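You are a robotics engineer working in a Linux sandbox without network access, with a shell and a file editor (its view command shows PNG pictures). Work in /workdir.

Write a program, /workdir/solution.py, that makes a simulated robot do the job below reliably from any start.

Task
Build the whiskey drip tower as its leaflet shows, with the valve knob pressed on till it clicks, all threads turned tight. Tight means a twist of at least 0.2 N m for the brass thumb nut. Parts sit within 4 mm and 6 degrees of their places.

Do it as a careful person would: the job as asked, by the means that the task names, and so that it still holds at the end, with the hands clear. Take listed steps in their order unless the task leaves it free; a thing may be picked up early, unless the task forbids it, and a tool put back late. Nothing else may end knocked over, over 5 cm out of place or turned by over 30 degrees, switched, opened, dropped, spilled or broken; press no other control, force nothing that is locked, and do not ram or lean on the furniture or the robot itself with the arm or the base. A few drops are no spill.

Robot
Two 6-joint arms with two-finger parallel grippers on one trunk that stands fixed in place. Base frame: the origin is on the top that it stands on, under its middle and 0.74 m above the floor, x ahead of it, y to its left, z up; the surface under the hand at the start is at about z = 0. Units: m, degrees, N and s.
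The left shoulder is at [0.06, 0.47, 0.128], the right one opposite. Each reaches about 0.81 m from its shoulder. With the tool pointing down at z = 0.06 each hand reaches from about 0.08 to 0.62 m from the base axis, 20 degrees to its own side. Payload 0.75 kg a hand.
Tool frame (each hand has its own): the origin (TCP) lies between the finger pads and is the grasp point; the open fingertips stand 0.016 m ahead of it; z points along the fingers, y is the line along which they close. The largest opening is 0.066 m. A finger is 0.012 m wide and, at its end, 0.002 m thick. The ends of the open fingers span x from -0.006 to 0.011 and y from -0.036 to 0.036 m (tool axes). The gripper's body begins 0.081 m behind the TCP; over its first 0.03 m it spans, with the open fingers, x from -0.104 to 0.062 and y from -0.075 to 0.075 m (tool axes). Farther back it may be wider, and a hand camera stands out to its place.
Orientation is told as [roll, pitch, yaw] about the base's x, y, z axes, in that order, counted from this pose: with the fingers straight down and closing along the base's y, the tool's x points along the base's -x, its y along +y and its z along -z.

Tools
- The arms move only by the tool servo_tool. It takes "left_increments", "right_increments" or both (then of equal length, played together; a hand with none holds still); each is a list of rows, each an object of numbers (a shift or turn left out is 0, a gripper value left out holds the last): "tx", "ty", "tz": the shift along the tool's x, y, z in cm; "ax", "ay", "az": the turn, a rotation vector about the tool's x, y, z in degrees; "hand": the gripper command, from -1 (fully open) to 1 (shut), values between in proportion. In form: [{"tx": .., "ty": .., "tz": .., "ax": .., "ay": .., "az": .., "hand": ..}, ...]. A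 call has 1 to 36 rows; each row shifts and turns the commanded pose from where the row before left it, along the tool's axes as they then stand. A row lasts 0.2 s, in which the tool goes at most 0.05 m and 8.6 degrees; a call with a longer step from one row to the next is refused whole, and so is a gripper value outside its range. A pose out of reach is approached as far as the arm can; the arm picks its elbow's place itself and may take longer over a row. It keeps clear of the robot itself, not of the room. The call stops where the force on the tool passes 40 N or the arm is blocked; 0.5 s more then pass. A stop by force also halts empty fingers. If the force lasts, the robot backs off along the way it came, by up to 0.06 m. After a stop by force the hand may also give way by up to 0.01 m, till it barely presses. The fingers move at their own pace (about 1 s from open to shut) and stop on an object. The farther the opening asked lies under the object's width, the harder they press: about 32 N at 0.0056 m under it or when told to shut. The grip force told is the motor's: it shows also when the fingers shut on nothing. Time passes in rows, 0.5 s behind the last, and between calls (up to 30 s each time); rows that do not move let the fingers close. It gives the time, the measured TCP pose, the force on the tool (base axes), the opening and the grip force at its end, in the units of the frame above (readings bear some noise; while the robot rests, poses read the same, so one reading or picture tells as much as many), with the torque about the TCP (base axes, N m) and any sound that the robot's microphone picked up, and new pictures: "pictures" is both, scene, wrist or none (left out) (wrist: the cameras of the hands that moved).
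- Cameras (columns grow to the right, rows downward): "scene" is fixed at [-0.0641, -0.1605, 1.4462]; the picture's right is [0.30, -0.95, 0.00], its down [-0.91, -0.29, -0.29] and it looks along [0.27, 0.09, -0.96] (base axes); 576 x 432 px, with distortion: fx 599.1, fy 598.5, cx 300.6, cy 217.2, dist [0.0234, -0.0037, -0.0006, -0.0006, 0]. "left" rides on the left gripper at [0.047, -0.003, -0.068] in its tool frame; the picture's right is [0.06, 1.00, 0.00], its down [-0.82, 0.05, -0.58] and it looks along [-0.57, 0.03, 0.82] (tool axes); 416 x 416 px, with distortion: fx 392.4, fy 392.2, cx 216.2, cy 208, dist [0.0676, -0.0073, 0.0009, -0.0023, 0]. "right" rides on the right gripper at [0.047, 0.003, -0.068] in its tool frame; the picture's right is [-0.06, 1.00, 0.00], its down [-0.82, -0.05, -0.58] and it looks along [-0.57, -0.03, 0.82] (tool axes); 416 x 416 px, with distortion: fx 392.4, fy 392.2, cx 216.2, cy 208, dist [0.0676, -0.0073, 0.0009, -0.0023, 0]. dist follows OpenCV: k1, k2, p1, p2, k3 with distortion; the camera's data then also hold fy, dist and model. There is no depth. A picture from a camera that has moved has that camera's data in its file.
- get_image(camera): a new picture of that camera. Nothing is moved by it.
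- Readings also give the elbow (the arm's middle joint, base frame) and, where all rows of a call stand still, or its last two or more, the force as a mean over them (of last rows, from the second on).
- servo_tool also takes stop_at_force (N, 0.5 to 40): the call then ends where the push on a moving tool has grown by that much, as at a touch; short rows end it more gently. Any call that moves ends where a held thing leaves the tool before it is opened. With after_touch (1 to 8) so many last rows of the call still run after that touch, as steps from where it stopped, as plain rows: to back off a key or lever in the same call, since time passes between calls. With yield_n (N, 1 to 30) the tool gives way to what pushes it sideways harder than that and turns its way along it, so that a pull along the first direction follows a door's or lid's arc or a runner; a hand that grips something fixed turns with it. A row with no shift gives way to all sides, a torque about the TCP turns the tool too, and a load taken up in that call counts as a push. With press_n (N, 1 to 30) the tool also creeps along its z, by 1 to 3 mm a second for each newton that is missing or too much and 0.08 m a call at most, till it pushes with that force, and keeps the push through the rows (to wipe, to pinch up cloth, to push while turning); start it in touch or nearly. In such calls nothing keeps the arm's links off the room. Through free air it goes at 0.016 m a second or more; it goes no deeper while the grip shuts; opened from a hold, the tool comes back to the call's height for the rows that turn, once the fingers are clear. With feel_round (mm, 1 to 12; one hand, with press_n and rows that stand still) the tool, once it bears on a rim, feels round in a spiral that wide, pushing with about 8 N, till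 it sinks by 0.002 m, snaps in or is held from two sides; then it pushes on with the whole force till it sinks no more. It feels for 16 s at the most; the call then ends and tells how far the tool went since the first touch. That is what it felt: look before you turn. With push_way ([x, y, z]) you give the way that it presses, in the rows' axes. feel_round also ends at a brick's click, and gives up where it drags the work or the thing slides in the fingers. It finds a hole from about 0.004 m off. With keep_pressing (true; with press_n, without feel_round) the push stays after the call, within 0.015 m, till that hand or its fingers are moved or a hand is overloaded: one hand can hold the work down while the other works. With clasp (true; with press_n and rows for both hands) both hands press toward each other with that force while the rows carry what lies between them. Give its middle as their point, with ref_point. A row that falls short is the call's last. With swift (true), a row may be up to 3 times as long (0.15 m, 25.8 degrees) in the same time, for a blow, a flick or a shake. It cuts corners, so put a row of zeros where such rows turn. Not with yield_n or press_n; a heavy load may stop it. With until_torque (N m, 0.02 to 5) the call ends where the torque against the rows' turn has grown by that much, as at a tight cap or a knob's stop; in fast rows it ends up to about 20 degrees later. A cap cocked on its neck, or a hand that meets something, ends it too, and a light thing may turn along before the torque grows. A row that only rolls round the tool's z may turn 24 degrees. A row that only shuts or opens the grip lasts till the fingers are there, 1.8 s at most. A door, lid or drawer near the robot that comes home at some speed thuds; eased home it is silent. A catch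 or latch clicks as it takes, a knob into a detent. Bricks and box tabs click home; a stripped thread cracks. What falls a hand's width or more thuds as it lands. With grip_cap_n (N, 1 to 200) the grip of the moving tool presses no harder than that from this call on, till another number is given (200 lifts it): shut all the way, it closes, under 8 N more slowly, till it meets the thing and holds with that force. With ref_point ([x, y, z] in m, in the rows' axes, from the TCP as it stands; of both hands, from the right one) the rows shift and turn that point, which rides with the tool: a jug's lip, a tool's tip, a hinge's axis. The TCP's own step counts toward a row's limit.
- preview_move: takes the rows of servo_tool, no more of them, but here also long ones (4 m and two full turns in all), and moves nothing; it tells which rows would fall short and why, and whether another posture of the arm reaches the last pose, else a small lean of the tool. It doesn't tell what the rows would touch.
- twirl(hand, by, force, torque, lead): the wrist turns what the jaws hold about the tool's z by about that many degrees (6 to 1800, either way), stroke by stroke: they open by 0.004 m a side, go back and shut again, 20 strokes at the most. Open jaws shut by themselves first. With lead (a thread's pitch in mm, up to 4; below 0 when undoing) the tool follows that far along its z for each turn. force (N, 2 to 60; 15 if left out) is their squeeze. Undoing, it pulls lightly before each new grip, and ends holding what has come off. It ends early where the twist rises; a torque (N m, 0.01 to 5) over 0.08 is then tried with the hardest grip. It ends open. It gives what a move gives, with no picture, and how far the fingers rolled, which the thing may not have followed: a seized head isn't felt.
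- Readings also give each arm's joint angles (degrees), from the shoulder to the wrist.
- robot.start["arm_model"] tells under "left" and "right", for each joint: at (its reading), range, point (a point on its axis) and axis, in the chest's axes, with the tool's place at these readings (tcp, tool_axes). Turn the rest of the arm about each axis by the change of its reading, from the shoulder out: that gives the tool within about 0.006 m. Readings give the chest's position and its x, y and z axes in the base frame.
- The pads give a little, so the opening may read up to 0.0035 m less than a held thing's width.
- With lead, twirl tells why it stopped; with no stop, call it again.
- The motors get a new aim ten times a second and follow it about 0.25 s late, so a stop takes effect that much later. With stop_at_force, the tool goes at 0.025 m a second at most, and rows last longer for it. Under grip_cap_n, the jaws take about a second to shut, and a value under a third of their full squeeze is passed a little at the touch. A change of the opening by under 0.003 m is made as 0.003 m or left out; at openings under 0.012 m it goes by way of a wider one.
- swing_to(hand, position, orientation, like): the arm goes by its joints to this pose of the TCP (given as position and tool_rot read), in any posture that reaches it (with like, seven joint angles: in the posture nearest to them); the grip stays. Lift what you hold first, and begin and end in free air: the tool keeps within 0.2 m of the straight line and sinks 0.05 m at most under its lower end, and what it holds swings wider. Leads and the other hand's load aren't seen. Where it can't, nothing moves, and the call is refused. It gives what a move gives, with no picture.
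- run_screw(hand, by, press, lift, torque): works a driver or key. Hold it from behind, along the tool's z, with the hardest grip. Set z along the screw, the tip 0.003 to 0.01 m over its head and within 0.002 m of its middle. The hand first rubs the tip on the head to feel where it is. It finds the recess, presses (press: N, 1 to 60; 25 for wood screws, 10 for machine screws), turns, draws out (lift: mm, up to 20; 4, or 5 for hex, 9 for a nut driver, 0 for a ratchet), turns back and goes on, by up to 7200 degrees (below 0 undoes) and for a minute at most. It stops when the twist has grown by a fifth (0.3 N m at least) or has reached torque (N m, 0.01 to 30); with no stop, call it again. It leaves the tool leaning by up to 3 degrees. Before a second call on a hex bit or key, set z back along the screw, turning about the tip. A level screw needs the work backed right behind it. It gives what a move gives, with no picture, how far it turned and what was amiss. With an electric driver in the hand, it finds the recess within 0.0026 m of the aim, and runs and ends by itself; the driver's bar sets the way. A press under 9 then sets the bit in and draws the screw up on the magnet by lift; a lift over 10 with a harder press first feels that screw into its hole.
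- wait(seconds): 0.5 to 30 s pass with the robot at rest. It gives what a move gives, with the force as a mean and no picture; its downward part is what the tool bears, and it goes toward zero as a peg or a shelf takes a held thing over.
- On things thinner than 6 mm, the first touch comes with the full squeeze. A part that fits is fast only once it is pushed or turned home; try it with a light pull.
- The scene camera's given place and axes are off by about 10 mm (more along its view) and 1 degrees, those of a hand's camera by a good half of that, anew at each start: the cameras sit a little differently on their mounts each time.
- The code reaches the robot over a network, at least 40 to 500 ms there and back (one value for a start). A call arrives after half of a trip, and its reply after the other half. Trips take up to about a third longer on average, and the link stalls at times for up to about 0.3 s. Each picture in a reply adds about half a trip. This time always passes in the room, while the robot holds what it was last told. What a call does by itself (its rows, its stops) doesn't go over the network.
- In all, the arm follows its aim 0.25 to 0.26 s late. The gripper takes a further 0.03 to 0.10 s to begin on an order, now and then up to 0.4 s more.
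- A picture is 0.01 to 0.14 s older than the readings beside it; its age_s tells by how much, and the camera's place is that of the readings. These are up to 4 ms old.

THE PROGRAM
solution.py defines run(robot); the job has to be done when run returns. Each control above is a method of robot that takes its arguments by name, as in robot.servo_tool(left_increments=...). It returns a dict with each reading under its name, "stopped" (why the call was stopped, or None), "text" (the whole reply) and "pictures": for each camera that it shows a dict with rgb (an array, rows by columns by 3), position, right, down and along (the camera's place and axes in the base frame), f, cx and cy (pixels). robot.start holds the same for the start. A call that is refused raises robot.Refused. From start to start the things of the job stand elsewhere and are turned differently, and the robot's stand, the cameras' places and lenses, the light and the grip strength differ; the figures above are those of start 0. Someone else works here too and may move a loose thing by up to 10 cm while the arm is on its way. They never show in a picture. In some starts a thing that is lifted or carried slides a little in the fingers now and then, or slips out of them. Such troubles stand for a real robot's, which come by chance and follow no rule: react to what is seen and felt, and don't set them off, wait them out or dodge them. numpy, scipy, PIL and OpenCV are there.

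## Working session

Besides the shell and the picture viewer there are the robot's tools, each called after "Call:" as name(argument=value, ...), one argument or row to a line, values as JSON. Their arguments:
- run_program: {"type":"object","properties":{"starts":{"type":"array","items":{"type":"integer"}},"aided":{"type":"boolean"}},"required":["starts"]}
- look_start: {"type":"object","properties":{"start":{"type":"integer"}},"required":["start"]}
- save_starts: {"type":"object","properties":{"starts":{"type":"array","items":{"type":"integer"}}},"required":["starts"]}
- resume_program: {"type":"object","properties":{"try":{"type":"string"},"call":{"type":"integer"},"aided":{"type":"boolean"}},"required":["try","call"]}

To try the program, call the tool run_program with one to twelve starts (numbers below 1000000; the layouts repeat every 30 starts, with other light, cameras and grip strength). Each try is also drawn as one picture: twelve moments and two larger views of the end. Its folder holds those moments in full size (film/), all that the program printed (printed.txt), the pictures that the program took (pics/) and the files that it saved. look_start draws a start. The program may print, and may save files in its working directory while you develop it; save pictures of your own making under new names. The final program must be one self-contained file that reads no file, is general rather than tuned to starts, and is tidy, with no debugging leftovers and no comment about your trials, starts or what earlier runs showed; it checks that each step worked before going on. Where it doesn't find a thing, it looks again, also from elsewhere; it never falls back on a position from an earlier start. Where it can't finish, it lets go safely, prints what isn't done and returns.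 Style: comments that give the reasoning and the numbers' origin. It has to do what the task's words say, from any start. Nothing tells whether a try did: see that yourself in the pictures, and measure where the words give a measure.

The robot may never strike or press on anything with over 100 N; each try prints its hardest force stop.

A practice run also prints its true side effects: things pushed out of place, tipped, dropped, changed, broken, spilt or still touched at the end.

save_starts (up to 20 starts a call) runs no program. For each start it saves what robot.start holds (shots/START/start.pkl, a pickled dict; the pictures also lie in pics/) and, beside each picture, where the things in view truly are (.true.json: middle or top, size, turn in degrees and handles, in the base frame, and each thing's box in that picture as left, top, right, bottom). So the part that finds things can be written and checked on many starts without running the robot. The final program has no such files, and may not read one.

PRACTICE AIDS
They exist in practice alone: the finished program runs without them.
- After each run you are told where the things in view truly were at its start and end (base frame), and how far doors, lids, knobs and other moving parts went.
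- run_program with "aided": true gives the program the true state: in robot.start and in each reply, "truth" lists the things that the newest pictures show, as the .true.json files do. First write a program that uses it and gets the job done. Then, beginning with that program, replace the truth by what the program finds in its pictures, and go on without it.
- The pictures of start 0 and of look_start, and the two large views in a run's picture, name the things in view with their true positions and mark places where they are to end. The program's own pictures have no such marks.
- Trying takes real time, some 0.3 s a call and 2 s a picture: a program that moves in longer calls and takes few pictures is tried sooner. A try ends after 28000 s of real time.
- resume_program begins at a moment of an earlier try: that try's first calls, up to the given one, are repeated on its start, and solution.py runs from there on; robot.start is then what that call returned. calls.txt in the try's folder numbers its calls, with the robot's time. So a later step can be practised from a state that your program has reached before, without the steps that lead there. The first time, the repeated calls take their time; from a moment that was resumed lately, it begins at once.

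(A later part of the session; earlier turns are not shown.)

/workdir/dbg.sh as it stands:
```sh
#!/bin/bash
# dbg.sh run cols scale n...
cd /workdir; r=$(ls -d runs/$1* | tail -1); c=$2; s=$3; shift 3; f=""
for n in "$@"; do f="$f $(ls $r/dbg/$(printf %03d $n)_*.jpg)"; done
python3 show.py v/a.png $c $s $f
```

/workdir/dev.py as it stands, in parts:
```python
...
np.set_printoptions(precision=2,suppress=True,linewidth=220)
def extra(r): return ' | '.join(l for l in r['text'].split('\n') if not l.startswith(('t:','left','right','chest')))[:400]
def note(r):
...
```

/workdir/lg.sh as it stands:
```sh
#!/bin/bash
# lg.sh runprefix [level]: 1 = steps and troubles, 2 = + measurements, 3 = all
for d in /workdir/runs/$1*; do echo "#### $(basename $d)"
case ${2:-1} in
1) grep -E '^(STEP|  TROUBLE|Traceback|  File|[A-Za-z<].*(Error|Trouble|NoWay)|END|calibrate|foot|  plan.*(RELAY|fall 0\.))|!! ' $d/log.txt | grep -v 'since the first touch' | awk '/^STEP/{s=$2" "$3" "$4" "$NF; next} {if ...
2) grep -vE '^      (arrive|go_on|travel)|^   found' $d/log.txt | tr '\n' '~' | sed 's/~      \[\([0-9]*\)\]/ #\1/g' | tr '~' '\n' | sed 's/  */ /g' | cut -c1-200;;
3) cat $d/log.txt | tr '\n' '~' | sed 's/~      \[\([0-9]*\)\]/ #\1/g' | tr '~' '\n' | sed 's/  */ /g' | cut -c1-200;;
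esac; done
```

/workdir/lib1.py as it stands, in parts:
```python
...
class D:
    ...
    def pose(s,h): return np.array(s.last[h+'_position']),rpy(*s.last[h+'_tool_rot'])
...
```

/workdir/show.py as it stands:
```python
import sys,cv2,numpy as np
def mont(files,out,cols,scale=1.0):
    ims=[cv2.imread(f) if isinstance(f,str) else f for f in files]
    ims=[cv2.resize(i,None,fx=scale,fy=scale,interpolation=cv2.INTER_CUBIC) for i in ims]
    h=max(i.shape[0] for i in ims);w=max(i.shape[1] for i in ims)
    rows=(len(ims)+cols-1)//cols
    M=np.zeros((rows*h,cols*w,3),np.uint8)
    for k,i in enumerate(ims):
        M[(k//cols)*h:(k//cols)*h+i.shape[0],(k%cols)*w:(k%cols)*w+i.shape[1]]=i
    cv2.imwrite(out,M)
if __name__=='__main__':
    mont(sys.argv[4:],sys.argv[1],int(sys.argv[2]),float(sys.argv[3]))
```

```bash
cd /workdir; ./lg.sh 040 1 | grep -v 'calibrate\|^foot' | sed 's/; the commanded pose.*//; s/  */ /g' | cut -c1-130 | uniq -c | sed 's/^ *1 //; s/^ *//' ; grep -h LEFT runs/040*/log.txt
```

```text
#### 040_start60
[5 clear spice t=755]
TROUBLE no free way for the right arm
[5 clear spice t=788]
!! t=807 stopped in row 19 (right hand): the force on the tool passed its limit at 49 N (the readings are from after the stop)
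TROUBLE the right arm was stopped: stopped in row 19 (right hand): the force on the tool passed its limit at 49 N (the readings a
[5 clear spice t=807]
!! t=809 stops so far: 1, the hardest at 49 N
!! t=811 stops so far: 1, the hardest at 49 N
!! t=819 stops so far: 1, the hardest at 49 N
!! t=820 stops so far: 1, the hardest at 49 N
!! t=822 stops so far: 1, the hardest at 49 N
!! t=825 stops so far: 1, the hardest at 49 N
!! t=827 stops so far: 1, the hardest at 49 N
!! t=829 stops so far: 1, the hardest at 49 N
!! t=831 stops so far: 1, the hardest at 49 N
!! t=832 stops so far: 1, the hardest at 49 N
!! t=834 stops so far: 1, the hardest at 49 N
!! t=837 stops so far: 1, the hardest at 49 N
!! t=843 stops so far: 1, the hardest at 49 N
!! t=844 stops so far: 1, the hardest at 49 N
!! t=848 stops so far: 1, the hardest at 49 N
!! t=850 stops so far: 1, the hardest at 49 N
!! t=854 stops so far: 1, the hardest at 49 N
TROUBLE the clear spice jar is not where it was
[5 clear spice t=854]
!! t=857 stops so far: 1, the hardest at 49 N
!! t=859 stops so far: 1, the hardest at 49 N
!! t=865 stops so far: 1, the hardest at 49 N
!! t=868 stops so far: 1, the hardest at 49 N
!! t=870 stops so far: 1, the hardest at 49 N
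!! t=873 stops so far: 1, the hardest at 49 N
!! t=875 stops so far: 1, the hardest at 49 N
!! t=878 stops so far: 1, the hardest at 49 N
!! t=882 stops so far: 1, the hardest at 49 N
!! t=892 stops so far: 1, the hardest at 49 N
!! t=893 stops so far: 1, the hardest at 49 N
!! t=895 stops so far: 1, the hardest at 49 N
!! t=898 stops so far: 1, the hardest at 49 N
!! t=901 stops so far: 1, the hardest at 49 N
!! t=903 stops so far: 1, the hardest at 49 N
!! t=912 stops so far: 1, the hardest at 49 N
!! t=914 stops so far: 1, the hardest at 49 N
!! t=919 stops so far: 1, the hardest at 49 N
!! t=922 stops so far: 1, the hardest at 49 N
!! t=925 stops so far: 1, the hardest at 49 N
!! t=928 stops so far: 1, the hardest at 49 N
!! t=931 stops so far: 1, the hardest at 49 N
!! t=934 stops so far: 1, the hardest at 49 N
!! t=937 stops so far: 1, the hardest at 49 N
!! t=940 stops so far: 1, the hardest at 49 N
!! t=943 stops so far: 1, the hardest at 49 N
!! t=946 stops so far: 1, the hardest at 49 N
!! t=949 stops so far: 1, the hardest at 49 N
!! t=951 stops so far: 1, the hardest at 49 N
!! t=954 stops so far: 1, the hardest at 49 N
!! t=957 stops so far: 1, the hardest at 49 N
!! t=960 stops so far: 1, the hardest at 49 N
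!! t=967 stops so far: 1, the hardest at 49 N
!! t=970 stops so far: 1, the hardest at 49 N
!! t=976 stops so far: 1, the hardest at 49 N
!! t=980 stops so far: 1, the hardest at 49 N
!! t=985 stops so far: 1, the hardest at 49 N
!! t=988 stops so far: 1, the hardest at 49 N
!! t=991 stops so far: 1, the hardest at 49 N
!! t=994 stops so far: 1, the hardest at 49 N
!! t=996 stops so far: 1, the hardest at 49 N
!! t=999 stops so far: 1, the hardest at 49 N
!! t=1002 stops so far: 1, the hardest at 49 N
!! t=1006 stops so far: 1, the hardest at 49 N
!! t=1009 stops so far: 1, the hardest at 49 N
!! t=1012 stops so far: 1, the hardest at 49 N
!! t=1015 stops so far: 1, the hardest at 49 N
!! t=1018 stops so far: 1, the hardest at 49 N
!! t=1024 stops so far: 1, the hardest at 49 N
!! t=1040 stops so far: 1, the hardest at 49 N
!! t=1042 stops so far: 1, the hardest at 49 N
!! t=1045 stops so far: 1, the hardest at 49 N
!! t=1048 stops so far: 1, the hardest at 49 N
!! t=1051 stops so far: 1, the hardest at 49 N
!! t=1054 stops so far: 1, the hardest at 49 N
!! t=1057 stops so far: 1, the hardest at 49 N
!! t=1060 stops so far: 1, the hardest at 49 N
!! t=1062 stops so far: 1, the hardest at 49 N
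!! t=1065 stops so far: 1, the hardest at 49 N
!! t=1068 stops so far: 1, the hardest at 49 N
!! t=1071 stops so far: 1, the hardest at 49 N
!! t=1074 stops so far: 1, the hardest at 49 N
!! t=1077 stops so far: 1, the hardest at 49 N
!! t=1080 stops so far: 1, the hardest at 49 N
!! t=1082 stops so far: 1, the hardest at 49 N
!! t=1089 stops so far: 1, the hardest at 49 N
!! t=1092 stops so far: 1, the hardest at 49 N
!! t=1095 stops so far: 1, the hardest at 49 N
!! t=1100 stops so far: 1, the hardest at 49 N
!! t=1103 stops so far: 1, the hardest at 49 N
!! t=1106 stops so far: 1, the hardest at 49 N
!! t=1109 stops so far: 1, the hardest at 49 N
!! t=1112 stops so far: 1, the hardest at 49 N
!! t=1115 stops so far: 1, the hardest at 49 N
!! t=1118 stops so far: 1, the hardest at 49 N
!! t=1120 stops so far: 1, the hardest at 49 N
!! t=1123 stops so far: 1, the hardest at 49 N
!! t=1126 stops so far: 1, the hardest at 49 N
!! t=1129 stops so far: 1, the hardest at 49 N
!! t=1132 stops so far: 1, the hardest at 49 N
!! t=1135 stops so far: 1, the hardest at 49 N
!! t=1138 stops so far: 1, the hardest at 49 N
!! t=1144 stops so far: 1, the hardest at 49 N
TROUBLE the clear spice jar is nowhere to be seen
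[5 clear spice t=1144]
!! t=1159 stops so far: 1, the hardest at 49 N
!! t=1162 stops so far: 1, the hardest at 49 N
!! t=1164 stops so far: 1, the hardest at 49 N
!! t=1167 stops so far: 1, the hardest at 49 N
!! t=1170 stops so far: 1, the hardest at 49 N
!! t=1172 stops so far: 1, the hardest at 49 N
!! t=1176 stops so far: 1, the hardest at 49 N
!! t=1186 stops so far: 1, the hardest at 49 N
!! t=1187 stops so far: 1, the hardest at 49 N
!! t=1190 stops so far: 1, the hardest at 49 N
!! t=1192 stops so far: 1, the hardest at 49 N
!! t=1195 stops so far: 1, the hardest at 49 N
!! t=1197 stops so far: 1, the hardest at 49 N
!! t=1206 stops so far: 1, the hardest at 49 N
!! t=1208 stops so far: 1, the hardest at 49 N
!! t=1214 stops so far: 1, the hardest at 49 N
!! t=1216 stops so far: 1, the hardest at 49 N
!! t=1219 stops so far: 1, the hardest at 49 N
!! t=1222 stops so far: 1, the hardest at 49 N
!! t=1225 stops so far: 1, the hardest at 49 N
!! t=1228 stops so far: 1, the hardest at 49 N
!! t=1231 stops so far: 1, the hardest at 49 N
!! t=1234 stops so far: 1, the hardest at 49 N
!! t=1237 stops so far: 1, the hardest at 49 N
!! t=1240 stops so far: 1, the hardest at 49 N
!! t=1243 stops so far: 1, the hardest at 49 N
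!! t=1246 stops so far: 1, the hardest at 49 N
!! t=1248 stops so far: 1, the hardest at 49 N
!! t=1251 stops so far: 1, the hardest at 49 N
!! t=1254 stops so far: 1, the hardest at 49 N
!! t=1261 stops so far: 1, the hardest at 49 N
!! t=1264 stops so far: 1, the hardest at 49 N
!! t=1270 stops so far: 1, the hardest at 49 N
!! t=1275 stops so far: 1, the hardest at 49 N
!! t=1279 stops so far: 1, the hardest at 49 N
!! t=1282 stops so far: 1, the hardest at 49 N
!! t=1285 stops so far: 1, the hardest at 49 N
!! t=1288 stops so far: 1, the hardest at 49 N
!! t=1291 stops so far: 1, the hardest at 49 N
!! t=1294 stops so far: 1, the hardest at 49 N
!! t=1297 stops so far: 1, the hardest at 49 N
!! t=1301 stops so far: 1, the hardest at 49 N
!! t=1304 stops so far: 1, the hardest at 49 N
!! t=1307 stops so far: 1, the hardest at 49 N
!! t=1310 stops so far: 1, the hardest at 49 N
!! t=1313 stops so far: 1, the hardest at 49 N
!! t=1319 stops so far: 1, the hardest at 49 N
!! t=1334 stops so far: 1, the hardest at 49 N
!! t=1337 stops so far: 1, the hardest at 49 N
!! t=1340 stops so far: 1, the hardest at 49 N
!! t=1342 stops so far: 1, the hardest at 49 N
!! t=1345 stops so far: 1, the hardest at 49 N
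!! t=1348 stops so far: 1, the hardest at 49 N
!! t=1351 stops so far: 1, the hardest at 49 N
!! t=1354 stops so far: 1, the hardest at 49 N
!! t=1357 stops so far: 1, the hardest at 49 N
!! t=1359 stops so far: 1, the hardest at 49 N
!! t=1362 stops so far: 1, the hardest at 49 N
!! t=1365 stops so far: 1, the hardest at 49 N
!! t=1368 stops so far: 1, the hardest at 49 N
!! t=1371 stops so far: 1, the hardest at 49 N
!! t=1374 stops so far: 1, the hardest at 49 N
!! t=1377 stops so far: 1, the hardest at 49 N
!! t=1384 stops so far: 1, the hardest at 49 N
!! t=1387 stops so far: 1, the hardest at 49 N
!! t=1390 stops so far: 1, the hardest at 49 N
!! t=1394 stops so far: 1, the hardest at 49 N
!! t=1397 stops so far: 1, the hardest at 49 N
!! t=1400 stops so far: 1, the hardest at 49 N
!! t=1403 stops so far: 1, the hardest at 49 N
!! t=1406 stops so far: 1, the hardest at 49 N
!! t=1409 stops so far: 1, the hardest at 49 N
!! t=1412 stops so far: 1, the hardest at 49 N
!! t=1414 stops so far: 1, the hardest at 49 N
!! t=1418 stops so far: 1, the hardest at 49 N
!! t=1420 stops so far: 1, the hardest at 49 N
!! t=1423 stops so far: 1, the hardest at 49 N
!! t=1426 stops so far: 1, the hardest at 49 N
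!! t=1429 stops so far: 1, the hardest at 49 N
!! t=1432 stops so far: 1, the hardest at 49 N
!! t=1438 stops so far: 1, the hardest at 49 N
TROUBLE the clear spice jar is nowhere to be seen
[5 clear spice t=1438]
!! t=1452 stops so far: 1, the hardest at 49 N
!! t=1455 stops so far: 1, the hardest at 49 N
!! t=1458 stops so far: 1, the hardest at 49 N
!! t=1460 stops so far: 1, the hardest at 49 N
!! t=1463 stops so far: 1, the hardest at 49 N
!! t=1466 stops so far: 1, the hardest at 49 N
!! t=1470 stops so far: 1, the hardest at 49 N
!! t=1479 stops so far: 1, the hardest at 49 N
!! t=1481 stops so far: 1, the hardest at 49 N
!! t=1483 stops so far: 1, the hardest at 49 N
!! t=1485 stops so far: 1, the hardest at 49 N
!! t=1488 stops so far: 1, the hardest at 49 N
!! t=1491 stops so far: 1, the hardest at 49 N
!! t=1499 stops so far: 1, the hardest at 49 N
!! t=1502 stops so far: 1, the hardest at 49 N
TROUBLE no grasp suits the clear spice jar
!! t=1510 stops so far: 1, the hardest at 49 N
END t=1502 real 1613
#### 040_start61
[7 spice basket t=931]
TROUBLE the spice basket cannot be put there as it is held
[7 spice basket t=1013]
TROUBLE the spice basket cannot be put there as it is held
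[12 walnut tower t=1603]
plan left lean 31 w 44.4 cost 3.3 fall 0.0 from [398.2 162.82 20.21] ('RELAY', array([260., 150., 8.]))
[13 brass thumb t=1737]
TROUBLE no free way for the right arm
[13 brass thumb t=1815]
TROUBLE no free way for the right arm
[13 brass thumb t=1817]
TROUBLE no free way for the right arm
[13 brass thumb t=1820]
TROUBLE no free way for the right arm
[13 brass thumb t=1822]
TROUBLE no free way for the right arm
[13 brass thumb t=1824]
TROUBLE no free way for the right arm
END t=1813 real 2281
#### 040_start62
[5 clear spice t=759]
TROUBLE the clear spice jar is not on its seat
[7 spice basket t=1119]
TROUBLE the spice basket is not where it was
[7 spice basket t=1136]
TROUBLE the spice basket cannot be put there as it is held
[13 brass thumb t=1939]
!! t=2368 stopped in row 4 (right hand): the torque grew by the amount asked
TROUBLE the right arm was stopped: stopped in row 4 (right hand): the torque grew by the amount asked
[19 black valve t=3682]
TROUBLE the black valve knob does not go on
[19 black valve t=4003]
TROUBLE the black valve knob does not go on
[19 black valve t=4312]
TROUBLE the black valve knob does not go on
[19 black valve t=4616]
TROUBLE the black valve knob is not where it was
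[19 black valve t=4642]
TROUBLE the black valve knob does not go on
[19 black valve t=4951]
TROUBLE the black valve knob does not go on
END t=5272 real 11336
#### 040_start63
[0 catch flask t=223]
!! t=285 stopped in row 6 (right hand): the held thing left the tool
TROUBLE the right arm was stopped: stopped in row 6 (right hand): the held thing left the tool
[0 catch flask t=285]
plan right lean -64 w 56.0 cost 4.1 fall 0.0 from [128.41 -95.59 26.51] ('RELAY', array([ 260., -250., 8.]))
[7 spice basket t=1059]
TROUBLE the spice basket cannot be put there as it is held
[7 spice basket t=1092]
TROUBLE the spice basket is not where it was
[7 spice basket t=1124]
TROUBLE the spice basket cannot be put there as it is held
[7 spice basket t=1255]
TROUBLE the spice basket cannot be put there as it is held
[7 spice basket t=1309]
TROUBLE the spice basket is not where it was
[7 spice basket t=1324]
TROUBLE the spice basket cannot be put there as it is held
END t=1446 real 1716
#### 040_start64
[5 clear spice t=706]
TROUBLE no free way for the right arm
[5 clear spice t=734]
!! t=748 stopped in row 7 (right hand): the held thing left the tool
TROUBLE the right arm was stopped: stopped in row 7 (right hand): the held thing left the tool
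[5 clear spice t=748]
TROUBLE no grasp suits the clear spice jar
[5 clear spice t=772]
TROUBLE no grasp suits the clear spice jar
[5 clear spice t=779]
TROUBLE no grasp suits the clear spice jar
[5 clear spice t=784]
TROUBLE no grasp suits the clear spice jar
END t=772 real 1041
#### 040_start65
[7 spice basket t=988]
TROUBLE the spice basket cannot be put there as it is held
[13 brass thumb t=1823]
TROUBLE no free way for the right arm
[13 brass thumb t=1914]
TROUBLE no free way for the right arm
[13 brass thumb t=1917]
TROUBLE no free way for the right arm
[13 brass thumb t=1920]
TROUBLE no free way for the right arm
[13 brass thumb t=1923]
TROUBLE no free way for the right arm
[13 brass thumb t=1926]
TROUBLE no free way for the right arm
END t=1913 real 2350
#### 040_start67
[15 brass thumb t=2642]
!! t=2778 heard: thud
!! t=2780 heard: thud, thud
TROUBLE the brass thumb nut is not on its seat
[15 brass thumb t=2789]
TROUBLE no grasp suits the brass thumb nut
[15 brass thumb t=2973]
TROUBLE no grasp suits the brass thumb nut
[15 brass thumb t=2991]
TROUBLE no grasp suits the brass thumb nut
[15 brass thumb t=3004]
TROUBLE no grasp suits the brass thumb nut
[15 brass thumb t=3017]
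TROUBLE no grasp suits the brass thumb nut
END t=2973 real 5125
#### 040_start68
[5 clear spice t=704]
TROUBLE no free way for the right arm
[6 stem filter t=851]
TROUBLE the stem filter is not where it was
[8 drip spreader t=1087]
TROUBLE the drip spreader is not on its seat
[8 drip spreader t=1235]
TROUBLE the drip spreader is not on its seat
[8 drip spreader t=1436]
TROUBLE the drip spreader is not on its seat
[8 drip spreader t=1620]
TROUBLE the drip spreader is not on its seat
[8 drip spreader t=1821]
TROUBLE the drip spreader is not on its seat
[15 brass thumb t=3416]
TROUBLE the brass thumb nut is not where it was
[19 black valve t=4127]
TROUBLE no grasp suits the black valve knob
[19 black valve t=4131]
TROUBLE no grasp suits the black valve knob
[19 black valve t=4149]
TROUBLE no grasp suits the black valve knob
[19 black valve t=4166]
TROUBLE no grasp suits the black valve knob
[19 black valve t=4183]
TROUBLE no grasp suits the black valve knob
[19 black valve t=4201]
TROUBLE no grasp suits the black valve knob
END t=4131 real 7850
#### 040_start69
[4 walnut tower t=638]
!! t=803 stopped in row 12 (left hand): the force on the tool passed its limit at 43 N (the readings are from after the stop)
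!! t=806 stops so far: 1, the hardest at 43 N
< truncated lines 357-550 >
... t=1416 stops so far: 3, the hardest at 44 N
!! t=1425 stops so far: 3, the hardest at 44 N
!! t=1429 stops so far: 3, the hardest at 44 N
!! t=1437 stops so far: 3, the hardest at 44 N
!! t=1439 stops so far: 3, the hardest at 44 N
!! t=1446 stops so far: 3, the hardest at 44 N
!! t=1450 stops so far: 3, the hardest at 44 N
!! t=1454 stops so far: 3, the hardest at 44 N
!! t=1457 stops so far: 3, the hardest at 44 N
!! t=1459 stops so far: 3, the hardest at 44 N
!! t=1460 stops so far: 3, the hardest at 44 N
!! t=1463 stops so far: 3, the hardest at 44 N
!! t=1467 stops so far: 3, the hardest at 44 N
!! t=1472 stops so far: 3, the hardest at 44 N
!! t=1474 stops so far: 3, the hardest at 44 N
!! t=1476 stops so far: 3, the hardest at 44 N
!! t=1478 stops so far: 3, the hardest at 44 N
!! t=1480 stops so far: 3, the hardest at 44 N
!! t=1486 stops so far: 3, the hardest at 44 N
!! t=1490 stops so far: 3, the hardest at 44 N
!! t=1492 stops so far: 3, the hardest at 44 N
!! t=1494 stops so far: 3, the hardest at 44 N
!! t=1497 stops so far: 3, the hardest at 44 N
!! t=1500 stops so far: 3, the hardest at 44 N
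!! t=1502 stops so far: 3, the hardest at 44 N
!! t=1505 stops so far: 3, the hardest at 44 N
!! t=1507 stops so far: 3, the hardest at 44 N
!! t=1509 stops so far: 3, the hardest at 44 N
!! t=1512 stops so far: 3, the hardest at 44 N
!! t=1514 stops so far: 3, the hardest at 44 N
!! t=1517 stops so far: 3, the hardest at 44 N
!! t=1519 stops so far: 3, the hardest at 44 N
!! t=1522 stops so far: 3, the hardest at 44 N
!! t=1524 stops so far: 3, the hardest at 44 N
!! t=1530 stops so far: 3, the hardest at 44 N
!! t=1534 stops so far: 3, the hardest at 44 N
!! t=1536 stops so far: 3, the hardest at 44 N
!! t=1540 stops so far: 3, the hardest at 44 N
!! t=1543 stops so far: 3, the hardest at 44 N
!! t=1545 stops so far: 3, the hardest at 44 N
!! t=1547 stops so far: 3, the hardest at 44 N
!! t=1550 stops so far: 3, the hardest at 44 N
!! t=1552 stops so far: 3, the hardest at 44 N
!! t=1555 stops so far: 3, the hardest at 44 N
!! t=1557 stops so far: 3, the hardest at 44 N
!! t=1560 stops so far: 3, the hardest at 44 N
!! t=1563 stops so far: 3, the hardest at 44 N
!! t=1565 stops so far: 3, the hardest at 44 N
!! t=1568 stops so far: 3, the hardest at 44 N
!! t=1570 stops so far: 3, the hardest at 44 N
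!! t=1574 stops so far: 3, the hardest at 44 N
!! t=1582 stops so far: 3, the hardest at 44 N
!! t=1585 stops so far: 3, the hardest at 44 N
!! t=1587 stops so far: 3, the hardest at 44 N
!! t=1589 stops so far: 3, the hardest at 44 N
!! t=1591 stops so far: 3, the hardest at 44 N
!! t=1594 stops so far: 3, the hardest at 44 N
!! t=1596 stops so far: 3, the hardest at 44 N
!! t=1598 stops so far: 3, the hardest at 44 N
!! t=1601 stops so far: 3, the hardest at 44 N
!! t=1603 stops so far: 3, the hardest at 44 N
!! t=1605 stops so far: 3, the hardest at 44 N
!! t=1608 stops so far: 3, the hardest at 44 N
!! t=1610 stops so far: 3, the hardest at 44 N
!! t=1612 stops so far: 3, the hardest at 44 N
!! t=1615 stops so far: 3, the hardest at 44 N
!! t=1617 stops so far: 3, the hardest at 44 N
!! t=1623 stops so far: 3, the hardest at 44 N
!! t=1626 stops so far: 3, the hardest at 44 N
!! t=1628 stops so far: 3, the hardest at 44 N
!! t=1630 stops so far: 3, the hardest at 44 N
!! t=1634 stops so far: 3, the hardest at 44 N
!! t=1636 stops so far: 3, the hardest at 44 N
!! t=1639 stops so far: 3, the hardest at 44 N
!! t=1642 stops so far: 3, the hardest at 44 N
!! t=1644 stops so far: 3, the hardest at 44 N
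!! t=1646 stops so far: 3, the hardest at 44 N
!! t=1648 stops so far: 3, the hardest at 44 N
!! t=1651 stops so far: 3, the hardest at 44 N
!! t=1653 stops so far: 3, the hardest at 44 N
!! t=1655 stops so far: 3, the hardest at 44 N
!! t=1658 stops so far: 3, the hardest at 44 N
!! t=1660 stops so far: 3, the hardest at 44 N
!! t=1663 stops so far: 3, the hardest at 44 N
!! t=1668 stops so far: 3, the hardest at 44 N
TROUBLE the walnut tower deck is nowhere to be seen
[4 walnut tower t=1668]
!! t=1675 stops so far: 3, the hardest at 44 N
!! t=1680 stops so far: 3, the hardest at 44 N
!! t=1689 stops so far: 3, the hardest at 44 N
!! t=1690 stops so far: 3, the hardest at 44 N
!! t=1700 stops so far: 3, the hardest at 44 N
!! t=1701 stops so far: 3, the hardest at 44 N
!! t=1709 stops so far: 3, the hardest at 44 N
!! t=1713 stops so far: 3, the hardest at 44 N
!! t=1722 stops so far: 3, the hardest at 44 N
!! t=1724 stops so far: 3, the hardest at 44 N
!! t=1731 stops so far: 3, the hardest at 44 N
!! t=1735 stops so far: 3, the hardest at 44 N
!! t=1739 stops so far: 3, the hardest at 44 N
!! t=1742 stops so far: 3, the hardest at 44 N
!! t=1744 stops so far: 3, the hardest at 44 N
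!! t=1746 stops so far: 3, the hardest at 44 N
!! t=1748 stops so far: 3, the hardest at 44 N
!! t=1752 stops so far: 3, the hardest at 44 N
!! t=1757 stops so far: 3, the hardest at 44 N
!! t=1759 stops so far: 3, the hardest at 44 N
!! t=1761 stops so far: 3, the hardest at 44 N
!! t=1764 stops so far: 3, the hardest at 44 N
!! t=1766 stops so far: 3, the hardest at 44 N
!! t=1771 stops so far: 3, the hardest at 44 N
!! t=1776 stops so far: 3, the hardest at 44 N
!! t=1778 stops so far: 3, the hardest at 44 N
!! t=1780 stops so far: 3, the hardest at 44 N
!! t=1783 stops so far: 3, the hardest at 44 N
!! t=1785 stops so far: 3, the hardest at 44 N
!! t=1788 stops so far: 3, the hardest at 44 N
!! t=1790 stops so far: 3, the hardest at 44 N
!! t=1792 stops so far: 3, the hardest at 44 N
!! t=1795 stops so far: 3, the hardest at 44 N
!! t=1797 stops so far: 3, the hardest at 44 N
!! t=1800 stops so far: 3, the hardest at 44 N
!! t=1802 stops so far: 3, the hardest at 44 N
!! t=1805 stops so far: 3, the hardest at 44 N
!! t=1808 stops so far: 3, the hardest at 44 N
!! t=1810 stops so far: 3, the hardest at 44 N
!! t=1816 stops so far: 3, the hardest at 44 N
!! t=1819 stops so far: 3, the hardest at 44 N
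!! t=1822 stops so far: 3, the hardest at 44 N
!! t=1826 stops so far: 3, the hardest at 44 N
!! t=1828 stops so far: 3, the hardest at 44 N
!! t=1831 stops so far: 3, the hardest at 44 N
!! t=1833 stops so far: 3, the hardest at 44 N
!! t=1836 stops so far: 3, the hardest at 44 N
!! t=1838 stops so far: 3, the hardest at 44 N
!! t=1840 stops so far: 3, the hardest at 44 N
!! t=1843 stops so far: 3, the hardest at 44 N
!! t=1846 stops so far: 3, the hardest at 44 N
!! t=1848 stops so far: 3, the hardest at 44 N
!! t=1851 stops so far: 3, the hardest at 44 N
!! t=1854 stops so far: 3, the hardest at 44 N
!! t=1856 stops so far: 3, the hardest at 44 N
!! t=1860 stops so far: 3, the hardest at 44 N
!! t=1869 stops so far: 3, the hardest at 44 N
!! t=1871 stops so far: 3, the hardest at 44 N
!! t=1873 stops so far: 3, the hardest at 44 N
!! t=1876 stops so far: 3, the hardest at 44 N
!! t=1878 stops so far: 3, the hardest at 44 N
!! t=1880 stops so far: 3, the hardest at 44 N
!! t=1883 stops so far: 3, the hardest at 44 N
!! t=1885 stops so far: 3, the hardest at 44 N
!! t=1888 stops so far: 3, the hardest at 44 N
!! t=1890 stops so far: 3, the hardest at 44 N
!! t=1892 stops so far: 3, the hardest at 44 N
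!! t=1894 stops so far: 3, the hardest at 44 N
!! t=1897 stops so far: 3, the hardest at 44 N
!! t=1899 stops so far: 3, the hardest at 44 N
!! t=1902 stops so far: 3, the hardest at 44 N
!! t=1904 stops so far: 3, the hardest at 44 N
!! t=1910 stops so far: 3, the hardest at 44 N
!! t=1913 stops so far: 3, the hardest at 44 N
!! t=1915 stops so far: 3, the hardest at 44 N
!! t=1917 stops so far: 3, the hardest at 44 N
!! t=1921 stops so far: 3, the hardest at 44 N
!! t=1924 stops so far: 3, the hardest at 44 N
!! t=1926 stops so far: 3, the hardest at 44 N
!! t=1929 stops so far: 3, the hardest at 44 N
!! t=1931 stops so far: 3, the hardest at 44 N
!! t=1934 stops so far: 3, the hardest at 44 N
!! t=1936 stops so far: 3, the hardest at 44 N
!! t=1938 stops so far: 3, the hardest at 44 N
!! t=1940 stops so far: 3, the hardest at 44 N
!! t=1943 stops so far: 3, the hardest at 44 N
!! t=1945 stops so far: 3, the hardest at 44 N
!! t=1948 stops so far: 3, the hardest at 44 N
!! t=1950 stops so far: 3, the hardest at 44 N
!! t=1956 stops so far: 3, the hardest at 44 N
TROUBLE the walnut tower deck is nowhere to be seen
[4 walnut tower t=1956]
!! t=1963 stops so far: 3, the hardest at 44 N
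!! t=1968 stops so far: 3, the hardest at 44 N
!! t=1977 stops so far: 3, the hardest at 44 N
!! t=1978 stops so far: 3, the hardest at 44 N
!! t=1987 stops so far: 3, the hardest at 44 N
!! t=1988 stops so far: 3, the hardest at 44 N
!! t=1998 stops so far: 3, the hardest at 44 N
!! t=2001 stops so far: 3, the hardest at 44 N
!! t=2010 stops so far: 3, the hardest at 44 N
!! t=2012 stops so far: 3, the hardest at 44 N
!! t=2018 stops so far: 3, the hardest at 44 N
!! t=2023 stops so far: 3, the hardest at 44 N
!! t=2027 stops so far: 3, the hardest at 44 N
!! t=2030 stops so far: 3, the hardest at 44 N
!! t=2032 stops so far: 3, the hardest at 44 N
!! t=2033 stops so far: 3, the hardest at 44 N
!! t=2036 stops so far: 3, the hardest at 44 N
!! t=2040 stops so far: 3, the hardest at 44 N
!! t=2045 stops so far: 3, the hardest at 44 N
!! t=2046 stops so far: 3, the hardest at 44 N
!! t=2049 stops so far: 3, the hardest at 44 N
!! t=2051 stops so far: 3, the hardest at 44 N
!! t=2054 stops so far: 3, the hardest at 44 N
!! t=2059 stops so far: 3, the hardest at 44 N
!! t=2063 stops so far: 3, the hardest at 44 N
!! t=2066 stops so far: 3, the hardest at 44 N
!! t=2068 stops so far: 3, the hardest at 44 N
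!! t=2071 stops so far: 3, the hardest at 44 N
!! t=2073 stops so far: 3, the hardest at 44 N
!! t=2076 stops so far: 3, the hardest at 44 N
!! t=2078 stops so far: 3, the hardest at 44 N
!! t=2080 stops so far: 3, the hardest at 44 N
!! t=2083 stops so far: 3, the hardest at 44 N
!! t=2085 stops so far: 3, the hardest at 44 N
!! t=2088 stops so far: 3, the hardest at 44 N
!! t=2090 stops so far: 3, the hardest at 44 N
!! t=2093 stops so far: 3, the hardest at 44 N
!! t=2096 stops so far: 3, the hardest at 44 N
!! t=2098 stops so far: 3, the hardest at 44 N
!! t=2104 stops so far: 3, the hardest at 44 N
!! t=2107 stops so far: 3, the hardest at 44 N
!! t=2110 stops so far: 3, the hardest at 44 N
!! t=2113 stops so far: 3, the hardest at 44 N
!! t=2116 stops so far: 3, the hardest at 44 N
!! t=2118 stops so far: 3, the hardest at 44 N
!! t=2121 stops so far: 3, the hardest at 44 N
!! t=2123 stops so far: 3, the hardest at 44 N
!! t=2126 stops so far: 3, the hardest at 44 N
!! t=2128 stops so far: 3, the hardest at 44 N
!! t=2130 stops so far: 3, the hardest at 44 N
!! t=2134 stops so far: 3, the hardest at 44 N
!! t=2136 stops so far: 3, the hardest at 44 N
!! t=2138 stops so far: 3, the hardest at 44 N
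!! t=2141 stops so far: 3, the hardest at 44 N
!! t=2143 stops so far: 3, the hardest at 44 N
!! t=2148 stops so far: 3, the hardest at 44 N
!! t=2156 stops so far: 3, the hardest at 44 N
!! t=2158 stops so far: 3, the hardest at 44 N
!! t=2160 stops so far: 3, the hardest at 44 N
!! t=2163 stops so far: 3, the hardest at 44 N
!! t=2165 stops so far: 3, the hardest at 44 N
!! t=2167 stops so far: 3, the hardest at 44 N
!! t=2170 stops so far: 3, the hardest at 44 N
!! t=2172 stops so far: 3, the hardest at 44 N
!! t=2174 stops so far: 3, the hardest at 44 N
!! t=2176 stops so far: 3, the hardest at 44 N
!! t=2179 stops so far: 3, the hardest at 44 N
!! t=2181 stops so far: 3, the hardest at 44 N
!! t=2184 stops so far: 3, the hardest at 44 N
!! t=2186 stops so far: 3, the hardest at 44 N
!! t=2189 stops so far: 3, the hardest at 44 N
!! t=2191 stops so far: 3, the hardest at 44 N
!! t=2197 stops so far: 3, the hardest at 44 N
!! t=2200 stops so far: 3, the hardest at 44 N
!! t=2202 stops so far: 3, the hardest at 44 N
!! t=2204 stops so far: 3, the hardest at 44 N
!! t=2208 stops so far: 3, the hardest at 44 N
!! t=2210 stops so far: 3, the hardest at 44 N
!! t=2213 stops so far: 3, the hardest at 44 N
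!! t=2216 stops so far: 3, the hardest at 44 N
!! t=2218 stops so far: 3, the hardest at 44 N
!! t=2220 stops so far: 3, the hardest at 44 N
!! t=2222 stops so far: 3, the hardest at 44 N
!! t=2225 stops so far: 3, the hardest at 44 N
!! t=2227 stops so far: 3, the hardest at 44 N
!! t=2230 stops so far: 3, the hardest at 44 N
!! t=2232 stops so far: 3, the hardest at 44 N
!! t=2234 stops so far: 3, the hardest at 44 N
!! t=2237 stops so far: 3, the hardest at 44 N
!! t=2242 stops so far: 3, the hardest at 44 N
TROUBLE the walnut tower deck is nowhere to be seen
!! t=2250 stops so far: 3, the hardest at 44 N
END t=2242 real 2291
#### 040_start70
[5 clear spice t=664]
TROUBLE the clear spice jar is not on its seat
[5 clear spice t=803]
TROUBLE no grasp suits the clear spice jar
[5 clear spice t=855]
TROUBLE no grasp suits the clear spice jar
[5 clear spice t=865]
TROUBLE no grasp suits the clear spice jar
[5 clear spice t=872]
TROUBLE no grasp suits the clear spice jar
[5 clear spice t=880]
TROUBLE no grasp suits the clear spice jar
END t=855 real 1027
#### 040_start73
[2 short copper t=405]
!! t=542 heard: thud
[12 walnut tower t=1335]
TROUBLE the walnut tower deck is not on its seat
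[13 brass thumb t=1563]
TROUBLE no free way for the left arm
[13 brass thumb t=1640]
TROUBLE no free way for the left arm
[13 brass thumb t=1643]
TROUBLE no free way for the left arm
[13 brass thumb t=1645]
TROUBLE no free way for the left arm
[13 brass thumb t=1648]
TROUBLE no free way for the left arm
[13 brass thumb t=1650]
TROUBLE no free way for the left arm
END t=1639 real 2032
#### 040_start77
[4 walnut tower t=646]
plan left lean -24 w 43.4 cost 4.6 fall 0.0 from [439.6 299.82 19.36] ('RELAY', array([ 120., -130., 0.]))
TROUBLE the grasp chosen does not suit the walnut tower deck as it lies
[4 walnut tower t=718]
plan left lean -16 w 43.4 cost 4.7 fall 0.0 from [442.65 147.73 19.39] ('RELAY', array([ 120., -130., 0.]))
TROUBLE the walnut tower deck cannot be put there as it is held
[4 walnut tower t=749]
TROUBLE the walnut tower deck cannot be put there as it is held
[4 walnut tower t=751]
TROUBLE the walnut tower deck cannot be put there as it is held
[4 walnut tower t=753]
TROUBLE the walnut tower deck cannot be put there as it is held
[4 walnut tower t=755]
TROUBLE the walnut tower deck cannot be put there as it is held
END t=749 real 871
LEFT [5, 6, 7, 8, 9, 10, 11, 12, 13, 14, 15, 16, 17, 18, 19]
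LEFT [13, 14, 15, 16, 17, 18, 19]
LEFT [19]
LEFT [7, 8, 9, 10, 11, 12, 13, 14, 15, 16, 17, 18, 19]
LEFT [5, 6, 7, 8, 9, 10, 11, 12, 13, 14, 15, 16, 17, 18, 19]
LEFT [13, 14, 15, 16, 17, 18, 19]
LEFT [15, 16, 17, 18, 19]
LEFT [19]
LEFT [4, 5, 6, 7, 8, 9, 10, 11, 12, 13, 14, 15, 16, 17, 18, 19]
LEFT [5, 6, 7, 8, 9, 10, 11, 12, 13, 14, 15, 16, 17, 18, 19]
LEFT [13, 14, 15, 16, 17, 18, 19]
LEFT [4, 5, 6, 7, 8, 9, 10, 11, 12, 13, 14, 15, 16, 17, 18, 19]
```

```bash
cd /workdir; sed -i "s/l.startswith(('t:','left','right','chest'))/l.startswith(('t:','left','right','chest','stops so'))/" dev.py; for d in runs/040*; do sed -i '/^      !! t=[0-9]*  stops so far/d' $d/log.txt; done
cat > st.sh <<'E'
#!/bin/bash
# st.sh run step [level] [maxlines]: the log of one step
cd /workdir; ./lg.sh $1 ${3:-2} | awk -v s=$2 '/^STEP/{on=($2==s)} on' | grep -v '^== keep\|^ found' | sed 's/; the commanded pose.*//; s/\([0-9]\.[0-9]\)[0-9]\([] ]\)/\1\2/g; s/\[ /[/g; s/ \]/]/g' | cut -c1-150 | head -${4:-40}
E
chmod +x st.sh; ./st.sh 040_start60 5 3 32; ./st.sh 040_start64 5 3 24; ./st.sh 040_start68 5 2 14; ./st.sh 040_start70 5 2 34;  ./st.sh 040_start62 5 2 34
```

```text
STEP 5 clear spice jar t=755
 plan right lean -72 w 58.0 cost 2.1 fall 0 from [165.4 -242.8 -0.4] 
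 refit [0.3 0.0 -0.0] z -0.5 tilt 0.0 score 0.5 0.5 #27
 refit [-0.5 0.3 0.6] z 0.2 tilt 0.1 score 0.4 0.4 #28
 arrive [0.7 1.3 1.5]
 arrive [1.0 0.0 0.8]
 arrive [0.1 -0.6 0.0]
 go_on [0.2 -0.5 -0.2] F [-1.3 2.4 -2.]
 gripped 57.0 32.5 [0.2 -0.1 0.5]
 TROUBLE no free way for the right arm
STEP 5 clear spice jar t=788
 in hand [-0.2 0.1 0.5] [0.0 -0.1 -0.2] score 0.3 0.3 0 #29
 !! t=807 stopped in row 19 (right hand): the force on the tool passed its limit at 49 N (the readings are from after the stop)
 TROUBLE the right arm was stopped: stopped in row 19 (right hand): the force on the tool passed its limit at 49 N (the readings are from after the st
STEP 5 clear spice jar t=807
 in hand [-1.1 1.1 -1.2] [0.2 0.1 -0.5] score 0.3 0.3 0 #30
 arrive [-0.0 -2.5 1.2]
 arrive [-0.1 0.5 0.6]
 go_on [1.1 -3.0 -6.2] F [-4.1 -0.4 11.]
 press [-0.2 0.4 -0.2] F [1.1 2.7 4.]
 refit [-0.8 0.5 -1.2] z 14.9 tilt 1.3 score 0.2 0.2 #31
 plan right lean -72 w 58.0 cost 2.0 fall 0 from [389.8 -268.1 14.9] 
 refit [0.1 -3.8 1.3] z 16.2 tilt 3.8 score 0.2 0.2 #32
 refit [0.0 -2.4 0.7] z 17.0 tilt 7.3 score 0.2 0.1 #33
 TROUBLE the clear spice jar is not where it was
STEP 5 clear spice jar t=854
 TROUBLE the clear spice jar is nowhere to be seen
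STEP 5 clear spice jar t=1144
 TROUBLE the clear spice jar is nowhere to be seen
STEP 5 clear spice jar t=1438
 TROUBLE no grasp suits the clear spice jar
GIVE UP no grasp suits the clear spice jar
STEP 5 clear spice jar t=706
 plan right lean -72 w 58.0 cost 2.0 fall 0 from [384.8 -168.2 9.4] 
 refit [-0.0 -0.1 0.3] z 9.9 tilt 0.0 score 0.5 0.5 #26
 refit [-0.2 0.1 0.3] z 10.2 tilt 0.1 score 0.5 0.5 #27
 arrive [-0.9 2.7 4.0]
 arrive [0.3 0.6 1.3]
 arrive [1.1 0.2 0.3]
 go_on [0.4 0.2 -0.2] F [-2.2 -3.4 1.1]
 gripped 57.3 28.2 [0.4 0.2 -0.2]
 TROUBLE no free way for the right arm
STEP 5 clear spice jar t=734
 !! t=748 stopped in row 7 (right hand): the held thing left the tool
 TROUBLE the right arm was stopped: stopped in row 7 (right hand): the held thing left the tool
STEP 5 clear spice jar t=748
 TROUBLE no grasp suits the clear spice jar
STEP 5 clear spice jar t=772
 TROUBLE no grasp suits the clear spice jar
STEP 5 clear spice jar t=779
 TROUBLE no grasp suits the clear spice jar
STEP 5 clear spice jar t=784
 TROUBLE no grasp suits the clear spice jar
GIVE UP no grasp suits the clear spice jar
LEFT [5, 6, 7, 8, 9, 10, 11, 12, 13, 14, 15, 16, 17, 18, 19]
END t=772 real 1041
STEP 5 clear spice jar t=704
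 plan right lean -72 w 58.0 cost 2.0 fall 0 from [389.0 -170. 9.3] 
 refit [-0.1 0.1 0.5] z 9.8 tilt 0.1 score 0.5 0.5 #26
 refit [0.2 0.0 0.0] z 9.9 tilt 0.2 score 0.5 0.5 #27
 gripped 57.1 32.9 [-0.4 0.5 -1.3]
 TROUBLE no free way for the right arm
STEP 5 clear spice jar t=733
 in hand [-0.1 -0.1 0.4] [-0.0 -0.0 0.0] score 0.3 0.3 0 #28
 press [0.3 0.3 -0.1] F [-1.2 0.3 2.4]
 refit [-0.2 -0.4 -0.2] z 9.7 tilt 1.2 score 0.6 0.6 #29
 plan right lean -72 w 58.0 cost 2.0 fall 0 from [390.4 -270.3 9.6] 
 refit [-0.9 0.8 0.3] z 10.0 tilt 0.2 score 0.5 0.5 #30
 refit [0.1 -0.0 0.0] z 10.1 tilt 0.0 score 0.4 0.3 #31
 gripped 56.7 33.0 [-0.3 0.5 -1.1]
STEP 5 clear spice jar t=664
 plan right lean -80 w 58.0 cost 2.0 fall 0 from [146.1 -52.3 -0.2] 
 refit [-0.6 0.4 -0.3] z -0.6 tilt 0.0 score 0.6 0.6 #27
 refit [0.6 -0.6 0.8] z 0.2 tilt 0.2 score 0.5 0.4 #28
 gripped 56.9 33.0 [-0.4 -0.3 -0.1]
 in hand [-0.6 -0.1 1.0] [0.0 0.1 -0.3] score 0.4 0.4 0 #29
 measure: load-entry [0.6 0.7 8.0] tilt [0.3 0.1] seat moved [0.3 -0.9 0.7] scores 0.5 0.8 [33, -100, -20] #30
 press [-0.1 0. -0.1] F [-0.5 1.1 4.1]
 press [-0.0 0.5 -0.3] F [-0.6 -0.8 6.6]
 lowered to 7.4
 in hand [-0.0 0.0 0.3] [-0.0 -0.5 0.0] score 0.4 0.4 0 #31
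 measure: load-entry [-0.4 -0.4 11.9] tilt [-0.7 0.0] seat moved [0.4 -0.9 0.7] scores 0.6 0.8 [33, -100, -20] #32
 press [-0.1 0.2 -0.1] F [-0.7 0. 4.9]
 press [-0.0 0.8 -0.3] F [-1.6 -1.3 7.4]
 lowered to 7.5
 inspect [0. 0. 0.] tilt 0.0 score 0.0 #33
 inspect [-0.6 -1.0 4.6] tilt 7.2 score 0.5 #34
 TROUBLE the clear spice jar is not on its seat
STEP 5 clear spice jar t=803
 tower [-0.0 -0.2 0.] yaw 0.0 2106
 inspect [-0.0 -0.3 4.5] tilt 4.7 score 0.4 #35
 TROUBLE no grasp suits the clear spice jar
STEP 5 clear spice jar t=855
 TROUBLE no grasp suits the clear spice jar
STEP 5 clear spice jar t=865
 TROUBLE no grasp suits the clear spice jar
STEP 5 clear spice jar t=872
 TROUBLE no grasp suits the clear spice jar
STEP 5 clear spice jar t=880
 TROUBLE no grasp suits the clear spice jar
GIVE UP no grasp suits the clear spice jar
LEFT [5, 6, 7, 8, 9, 10, 11, 12, 13, 14, 15, 16, 17, 18, 19]
END t=855 real 1027
STEP 5 clear spice jar t=759
 plan left lean -72 w 58.0 cost 2.1 fall 0 from [197.3 -13.1 -0.1] 
 refit [0.5 0.1 -0.0] z -0.2 tilt 0.3 score 0.5 0.5 #27
 refit [-0.0 0.1 0.1] z -0.1 tilt 0.2 score 0.5 0.4 #28
 gripped 57.2 33.0 [0.6 -0.1 -1.]
 in hand [0.2 0.0 0.1] [0.1 0.1 -0.4] score 0.4 0.4 0 #29
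 measure: load-entry [0.3 0.4 11.1] tilt [0.1 0.0] seat moved [0.6 -0.6 0.0] scores 0.6 0.9 [-77, 100, 20] #30
 press [-0.1 0. -0.1] F [-1. 1.2 4.3]
 press [-0.2 0.1 -0.2] F [-3.2 3.4 8.2]
 lowered to 8.0
 in hand [-0.0 0.0 0.0] [0.0 0.0 -0.2] score 0.4 0.4 0 #31
 measure: load-entry [0.9 -0.9 12.7] tilt [-0.6 0.1] seat moved [0.7 -0.0 0.1] scores 0.6 0.9 [-77, 101, 19] #32
 press [-0.2 -0.2 -0.1] F [-0.3 1. 8.3]
 in hand [-0.8 -0.0 -0.2] [0.1 0.2 -0.2] score 0.3 0.3 0 #33
 press [0.0 0.2 0.1] F [0. -0.6 7.]
 press [0.1 -0.0 0.0] F [-0.1 -1.3 5.7]
 lowered to 9.1
 inspect [0. 0. 0.] tilt 0.0 score 0.0 #34
 inspect [-0.4 0.8 3.8] tilt 3.7 score 0.3 #35
 TROUBLE the clear spice jar is not on its seat
STEP 5 clear spice jar t=900
 tower [-0.1 -0.1 0.] yaw -0.0 1817
 inspect [0.2 1.4 3.1] tilt 3.6 score 0.3 #36
 plan right lean -80 w 58.0 cost 2.2 fall 0 from [362.4 -25.6 97.8] 
 refit [0.4 2.8 1.3] z 99.2 tilt 12.1 score 0.4 0.4 #37
 refit [6.4 2.7 -1.9] z 97.3 tilt 12.6 score 0.3 0.4 #38
 gripped 57.2 33.1 [-0.9 -0.9 -1.3]
 in hand [-1.2 -0.1 1.4] [-0.2 -0.3 1.5] score 0.4 0.4 0 #39
 measure: load-entry [-0.9 3.0 12.5] tilt [-1.3 -1.6] seat moved [1.0 -0.7 0.0] scores 0.5 0.8 [31, -100, -20] #40
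 press [0.3 0.3 -2.3] F [-0.6 -0.9 5.9]
 lowered to 0.1
 inspect [0. 0. 0.] tilt 0.0 score 0.0 #41
 inspect [1.0 0.2 0.3] tilt 0.3 score 0.5 #42
```

```bash
cd /workdir; ./dbg.sh 040_start70 1 1.0 32 34; grep -h -A12 "^STEP 5\|^STEP 16" runs/040*/log.txt >/dev/null; for s in 61 63 65 67 68 73; do echo "== $s"; ./st.sh 040_start$s 5 3 100 | grep -A9 measure | grep -v refit | tail -10 | tr '\n' ';'; echo; done;  ./st.sh 040_start70 5 3 100 | grep -A7 measure | tr '\n' ';'
```

```text
== 61
 measure: load-entry [-0.3 -1.2 9.5] tilt [0.0 0.3] seat moved [0.5 0.0 0.4] scores 0.5 0.9 [19, -60, -140] #36; arrive [-0.8 -1.1 -1.8]; arrive [0.5 0.4 1.1]; go_on [1.2 -1.4 -1.2] F [-0.9 0.2 1.3]; go_on [0.0 -1.7 -7.9] F [-2.4 -4.5 7.7]; press [-0.3 -1.1 -4.6] F [0.7 -0.7 1.]; press [0.5 1.2 -4.4] F [-0.5 -2.3 7.3]; lowered to -0.2; inspect [-0.1 1.5 -0.2] tilt 0.2 score 0.5 #37;
== 63
 measure: load-entry [1.4 -0.8 11.6] tilt [-0.7 0.0] seat moved [-0.8 0.9 -0.2] scores 0.5 0.8 [34, -39, -140] #36; arrive [1.0 -0.2 0.7]; arrive [-0.7 0.4 -1.2]; arrive [-0.7 0.7 -0.5]; arrive [-0.9 0.4 -0.8]; go_on [-0.1 0.0 0.6] F [0.6 0.9 0.7]; go_on [0.4 0.7 0.2] F [0.7 0.3 1.]; press [0.3 0.4 -2.4] F [-0.3 -0.3 4.9]; lowered to 0.1; inspect [0. 0. 0.] tilt 0.0 score 0.0 #37;
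== 65
 measure: load-entry [1.6 -0.1 9.8] tilt [0.2 -0.3] seat moved [-0.4 0.1 0.2] scores 0.5 0.8 [-89, 100, 20] #30; arrive [-0.3 0.2 -0.8]; go_on [0.8 0.2 1.] F [-0.2 0.3 0.4]; go_on [0.9 0.3 0.1] F [0. 0. 0.4]; press [0.7 -0.8 -2.8] F [-0.9 1.7 6.4]; lowered to 0.2; inspect [0. 0. 0.] tilt 0.0 score 0.0 #31; inspect [-0.8 -0.7 0.0] tilt 0.3 score 0.5 #32;
== 67
 measure: load-entry [-0.4 0.3 12.4] tilt [-0.0 0.1] seat moved [0.8 -0.7 -0.2] scores 0.6 0.6 [38, -80, 0] #29; arrive [-0.5 -0.0 0.0]; go_on [0.2 0.0 -0.4] F [3.8 6.7 0.8]; go_on [0.3 -0.4 -3.0] F [4.2 8.1 1.7]; press [0.3 0.2 -4.0] F [4.2 5.3 4.]; lowered to 0.6; inspect [0.1 0.9 -0.3] tilt 0.1 score 0.8 #30;
== 68
 measure: load-entry [-0.1 1.6 10.9] tilt [0.1 -0.2] seat moved [-0.1 -0.7 0.3] scores 0.5 0.8 [87, -100, -20] #33; arrive [-0.3 1.1 -0.2]; arrive [0.1 -0.3 -0.2]; go_on [-0.4 0.5 -0.2] F [0.6 1. 0.4]; go_on [-1.3 -0.4 0.2] F [0.1 0.7 1.]; press [0.1 0.4 -1.0] F [-0.9 -2. 5.9]; lowered to 0.6; inspect [1.2 1.0 -0.4] tilt 0.9 score 0.5 #34;
== 73
 measure: load-entry [0.6 1.7 12.0] tilt [-0.0 -0.2] seat moved [-0.7 -0.8 0.1] scores 0.6 0.8 [-32, 80, 160] #41; arrive [0.7 -0.2 0.1]; arrive [-0.5 0.0 1.7]; go_on [-1.6 0.1 -0.0] F [-0.7 -0.4 0.6]; go_on [-1.7 -0.2 0.0] F [-0.6 -0.3 1.]; press [0.0 -1.0 -1.5] F [-1. 1.1 6.4]; lowered to 0.5; inspect [0. 0. 0.] tilt 0.0 score 0.0 #42; inspect [0.3 -1.7 0.6] tilt 0.5 score 0.5 #43;
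 measure: load-entry [0.6 0.7 8.0] tilt [0.3 0.1] seat moved [0.3 -0.9 0.7] scores 0.5 0.8 [33, -100, -20] #30; arrive [0.4 0.3 0.0]; go_on [-0.9 -0.1 0.1] F [0.4 0.4 -0.3]; go_on [-0.6 -0.5 -5.3] F [-0.8 0.1 4.5]; press [-0.1 0. -0.1] F [-0.5 1.1 4.1]; press [-0.0 0.5 -0.3] F [-0.6 -0.8 6.6]; lowered to 7.4; in hand [-0.0 0.0 0.3] [-0.0 -0.5 0.0] score 0.4 0.4 0 #31;--; measure: load-entry [-0.4 -0.4 11.9] tilt [-0.7 0.0] seat moved [0.4 -0.9 0.7] scores 0.6 0.8 [33, -100, -20] #32; arrive [0.2 -0.2 0.2]; go_on [-0.4 0.7 1.] F [1.2 0.8 1.1]; go_on [-0.7 0.2 -4.6] F [0.6 1.5 3.9]; press [-0.1 0.2 -0.1] F [-0.7 0. 4.9]; press [-0.0 0.8 -0.3] F [-1.6 -1.3 7.4]; lowered to 7.5; inspect [0. 0. 0.] tilt 0.0 score 0.0 #33;
```

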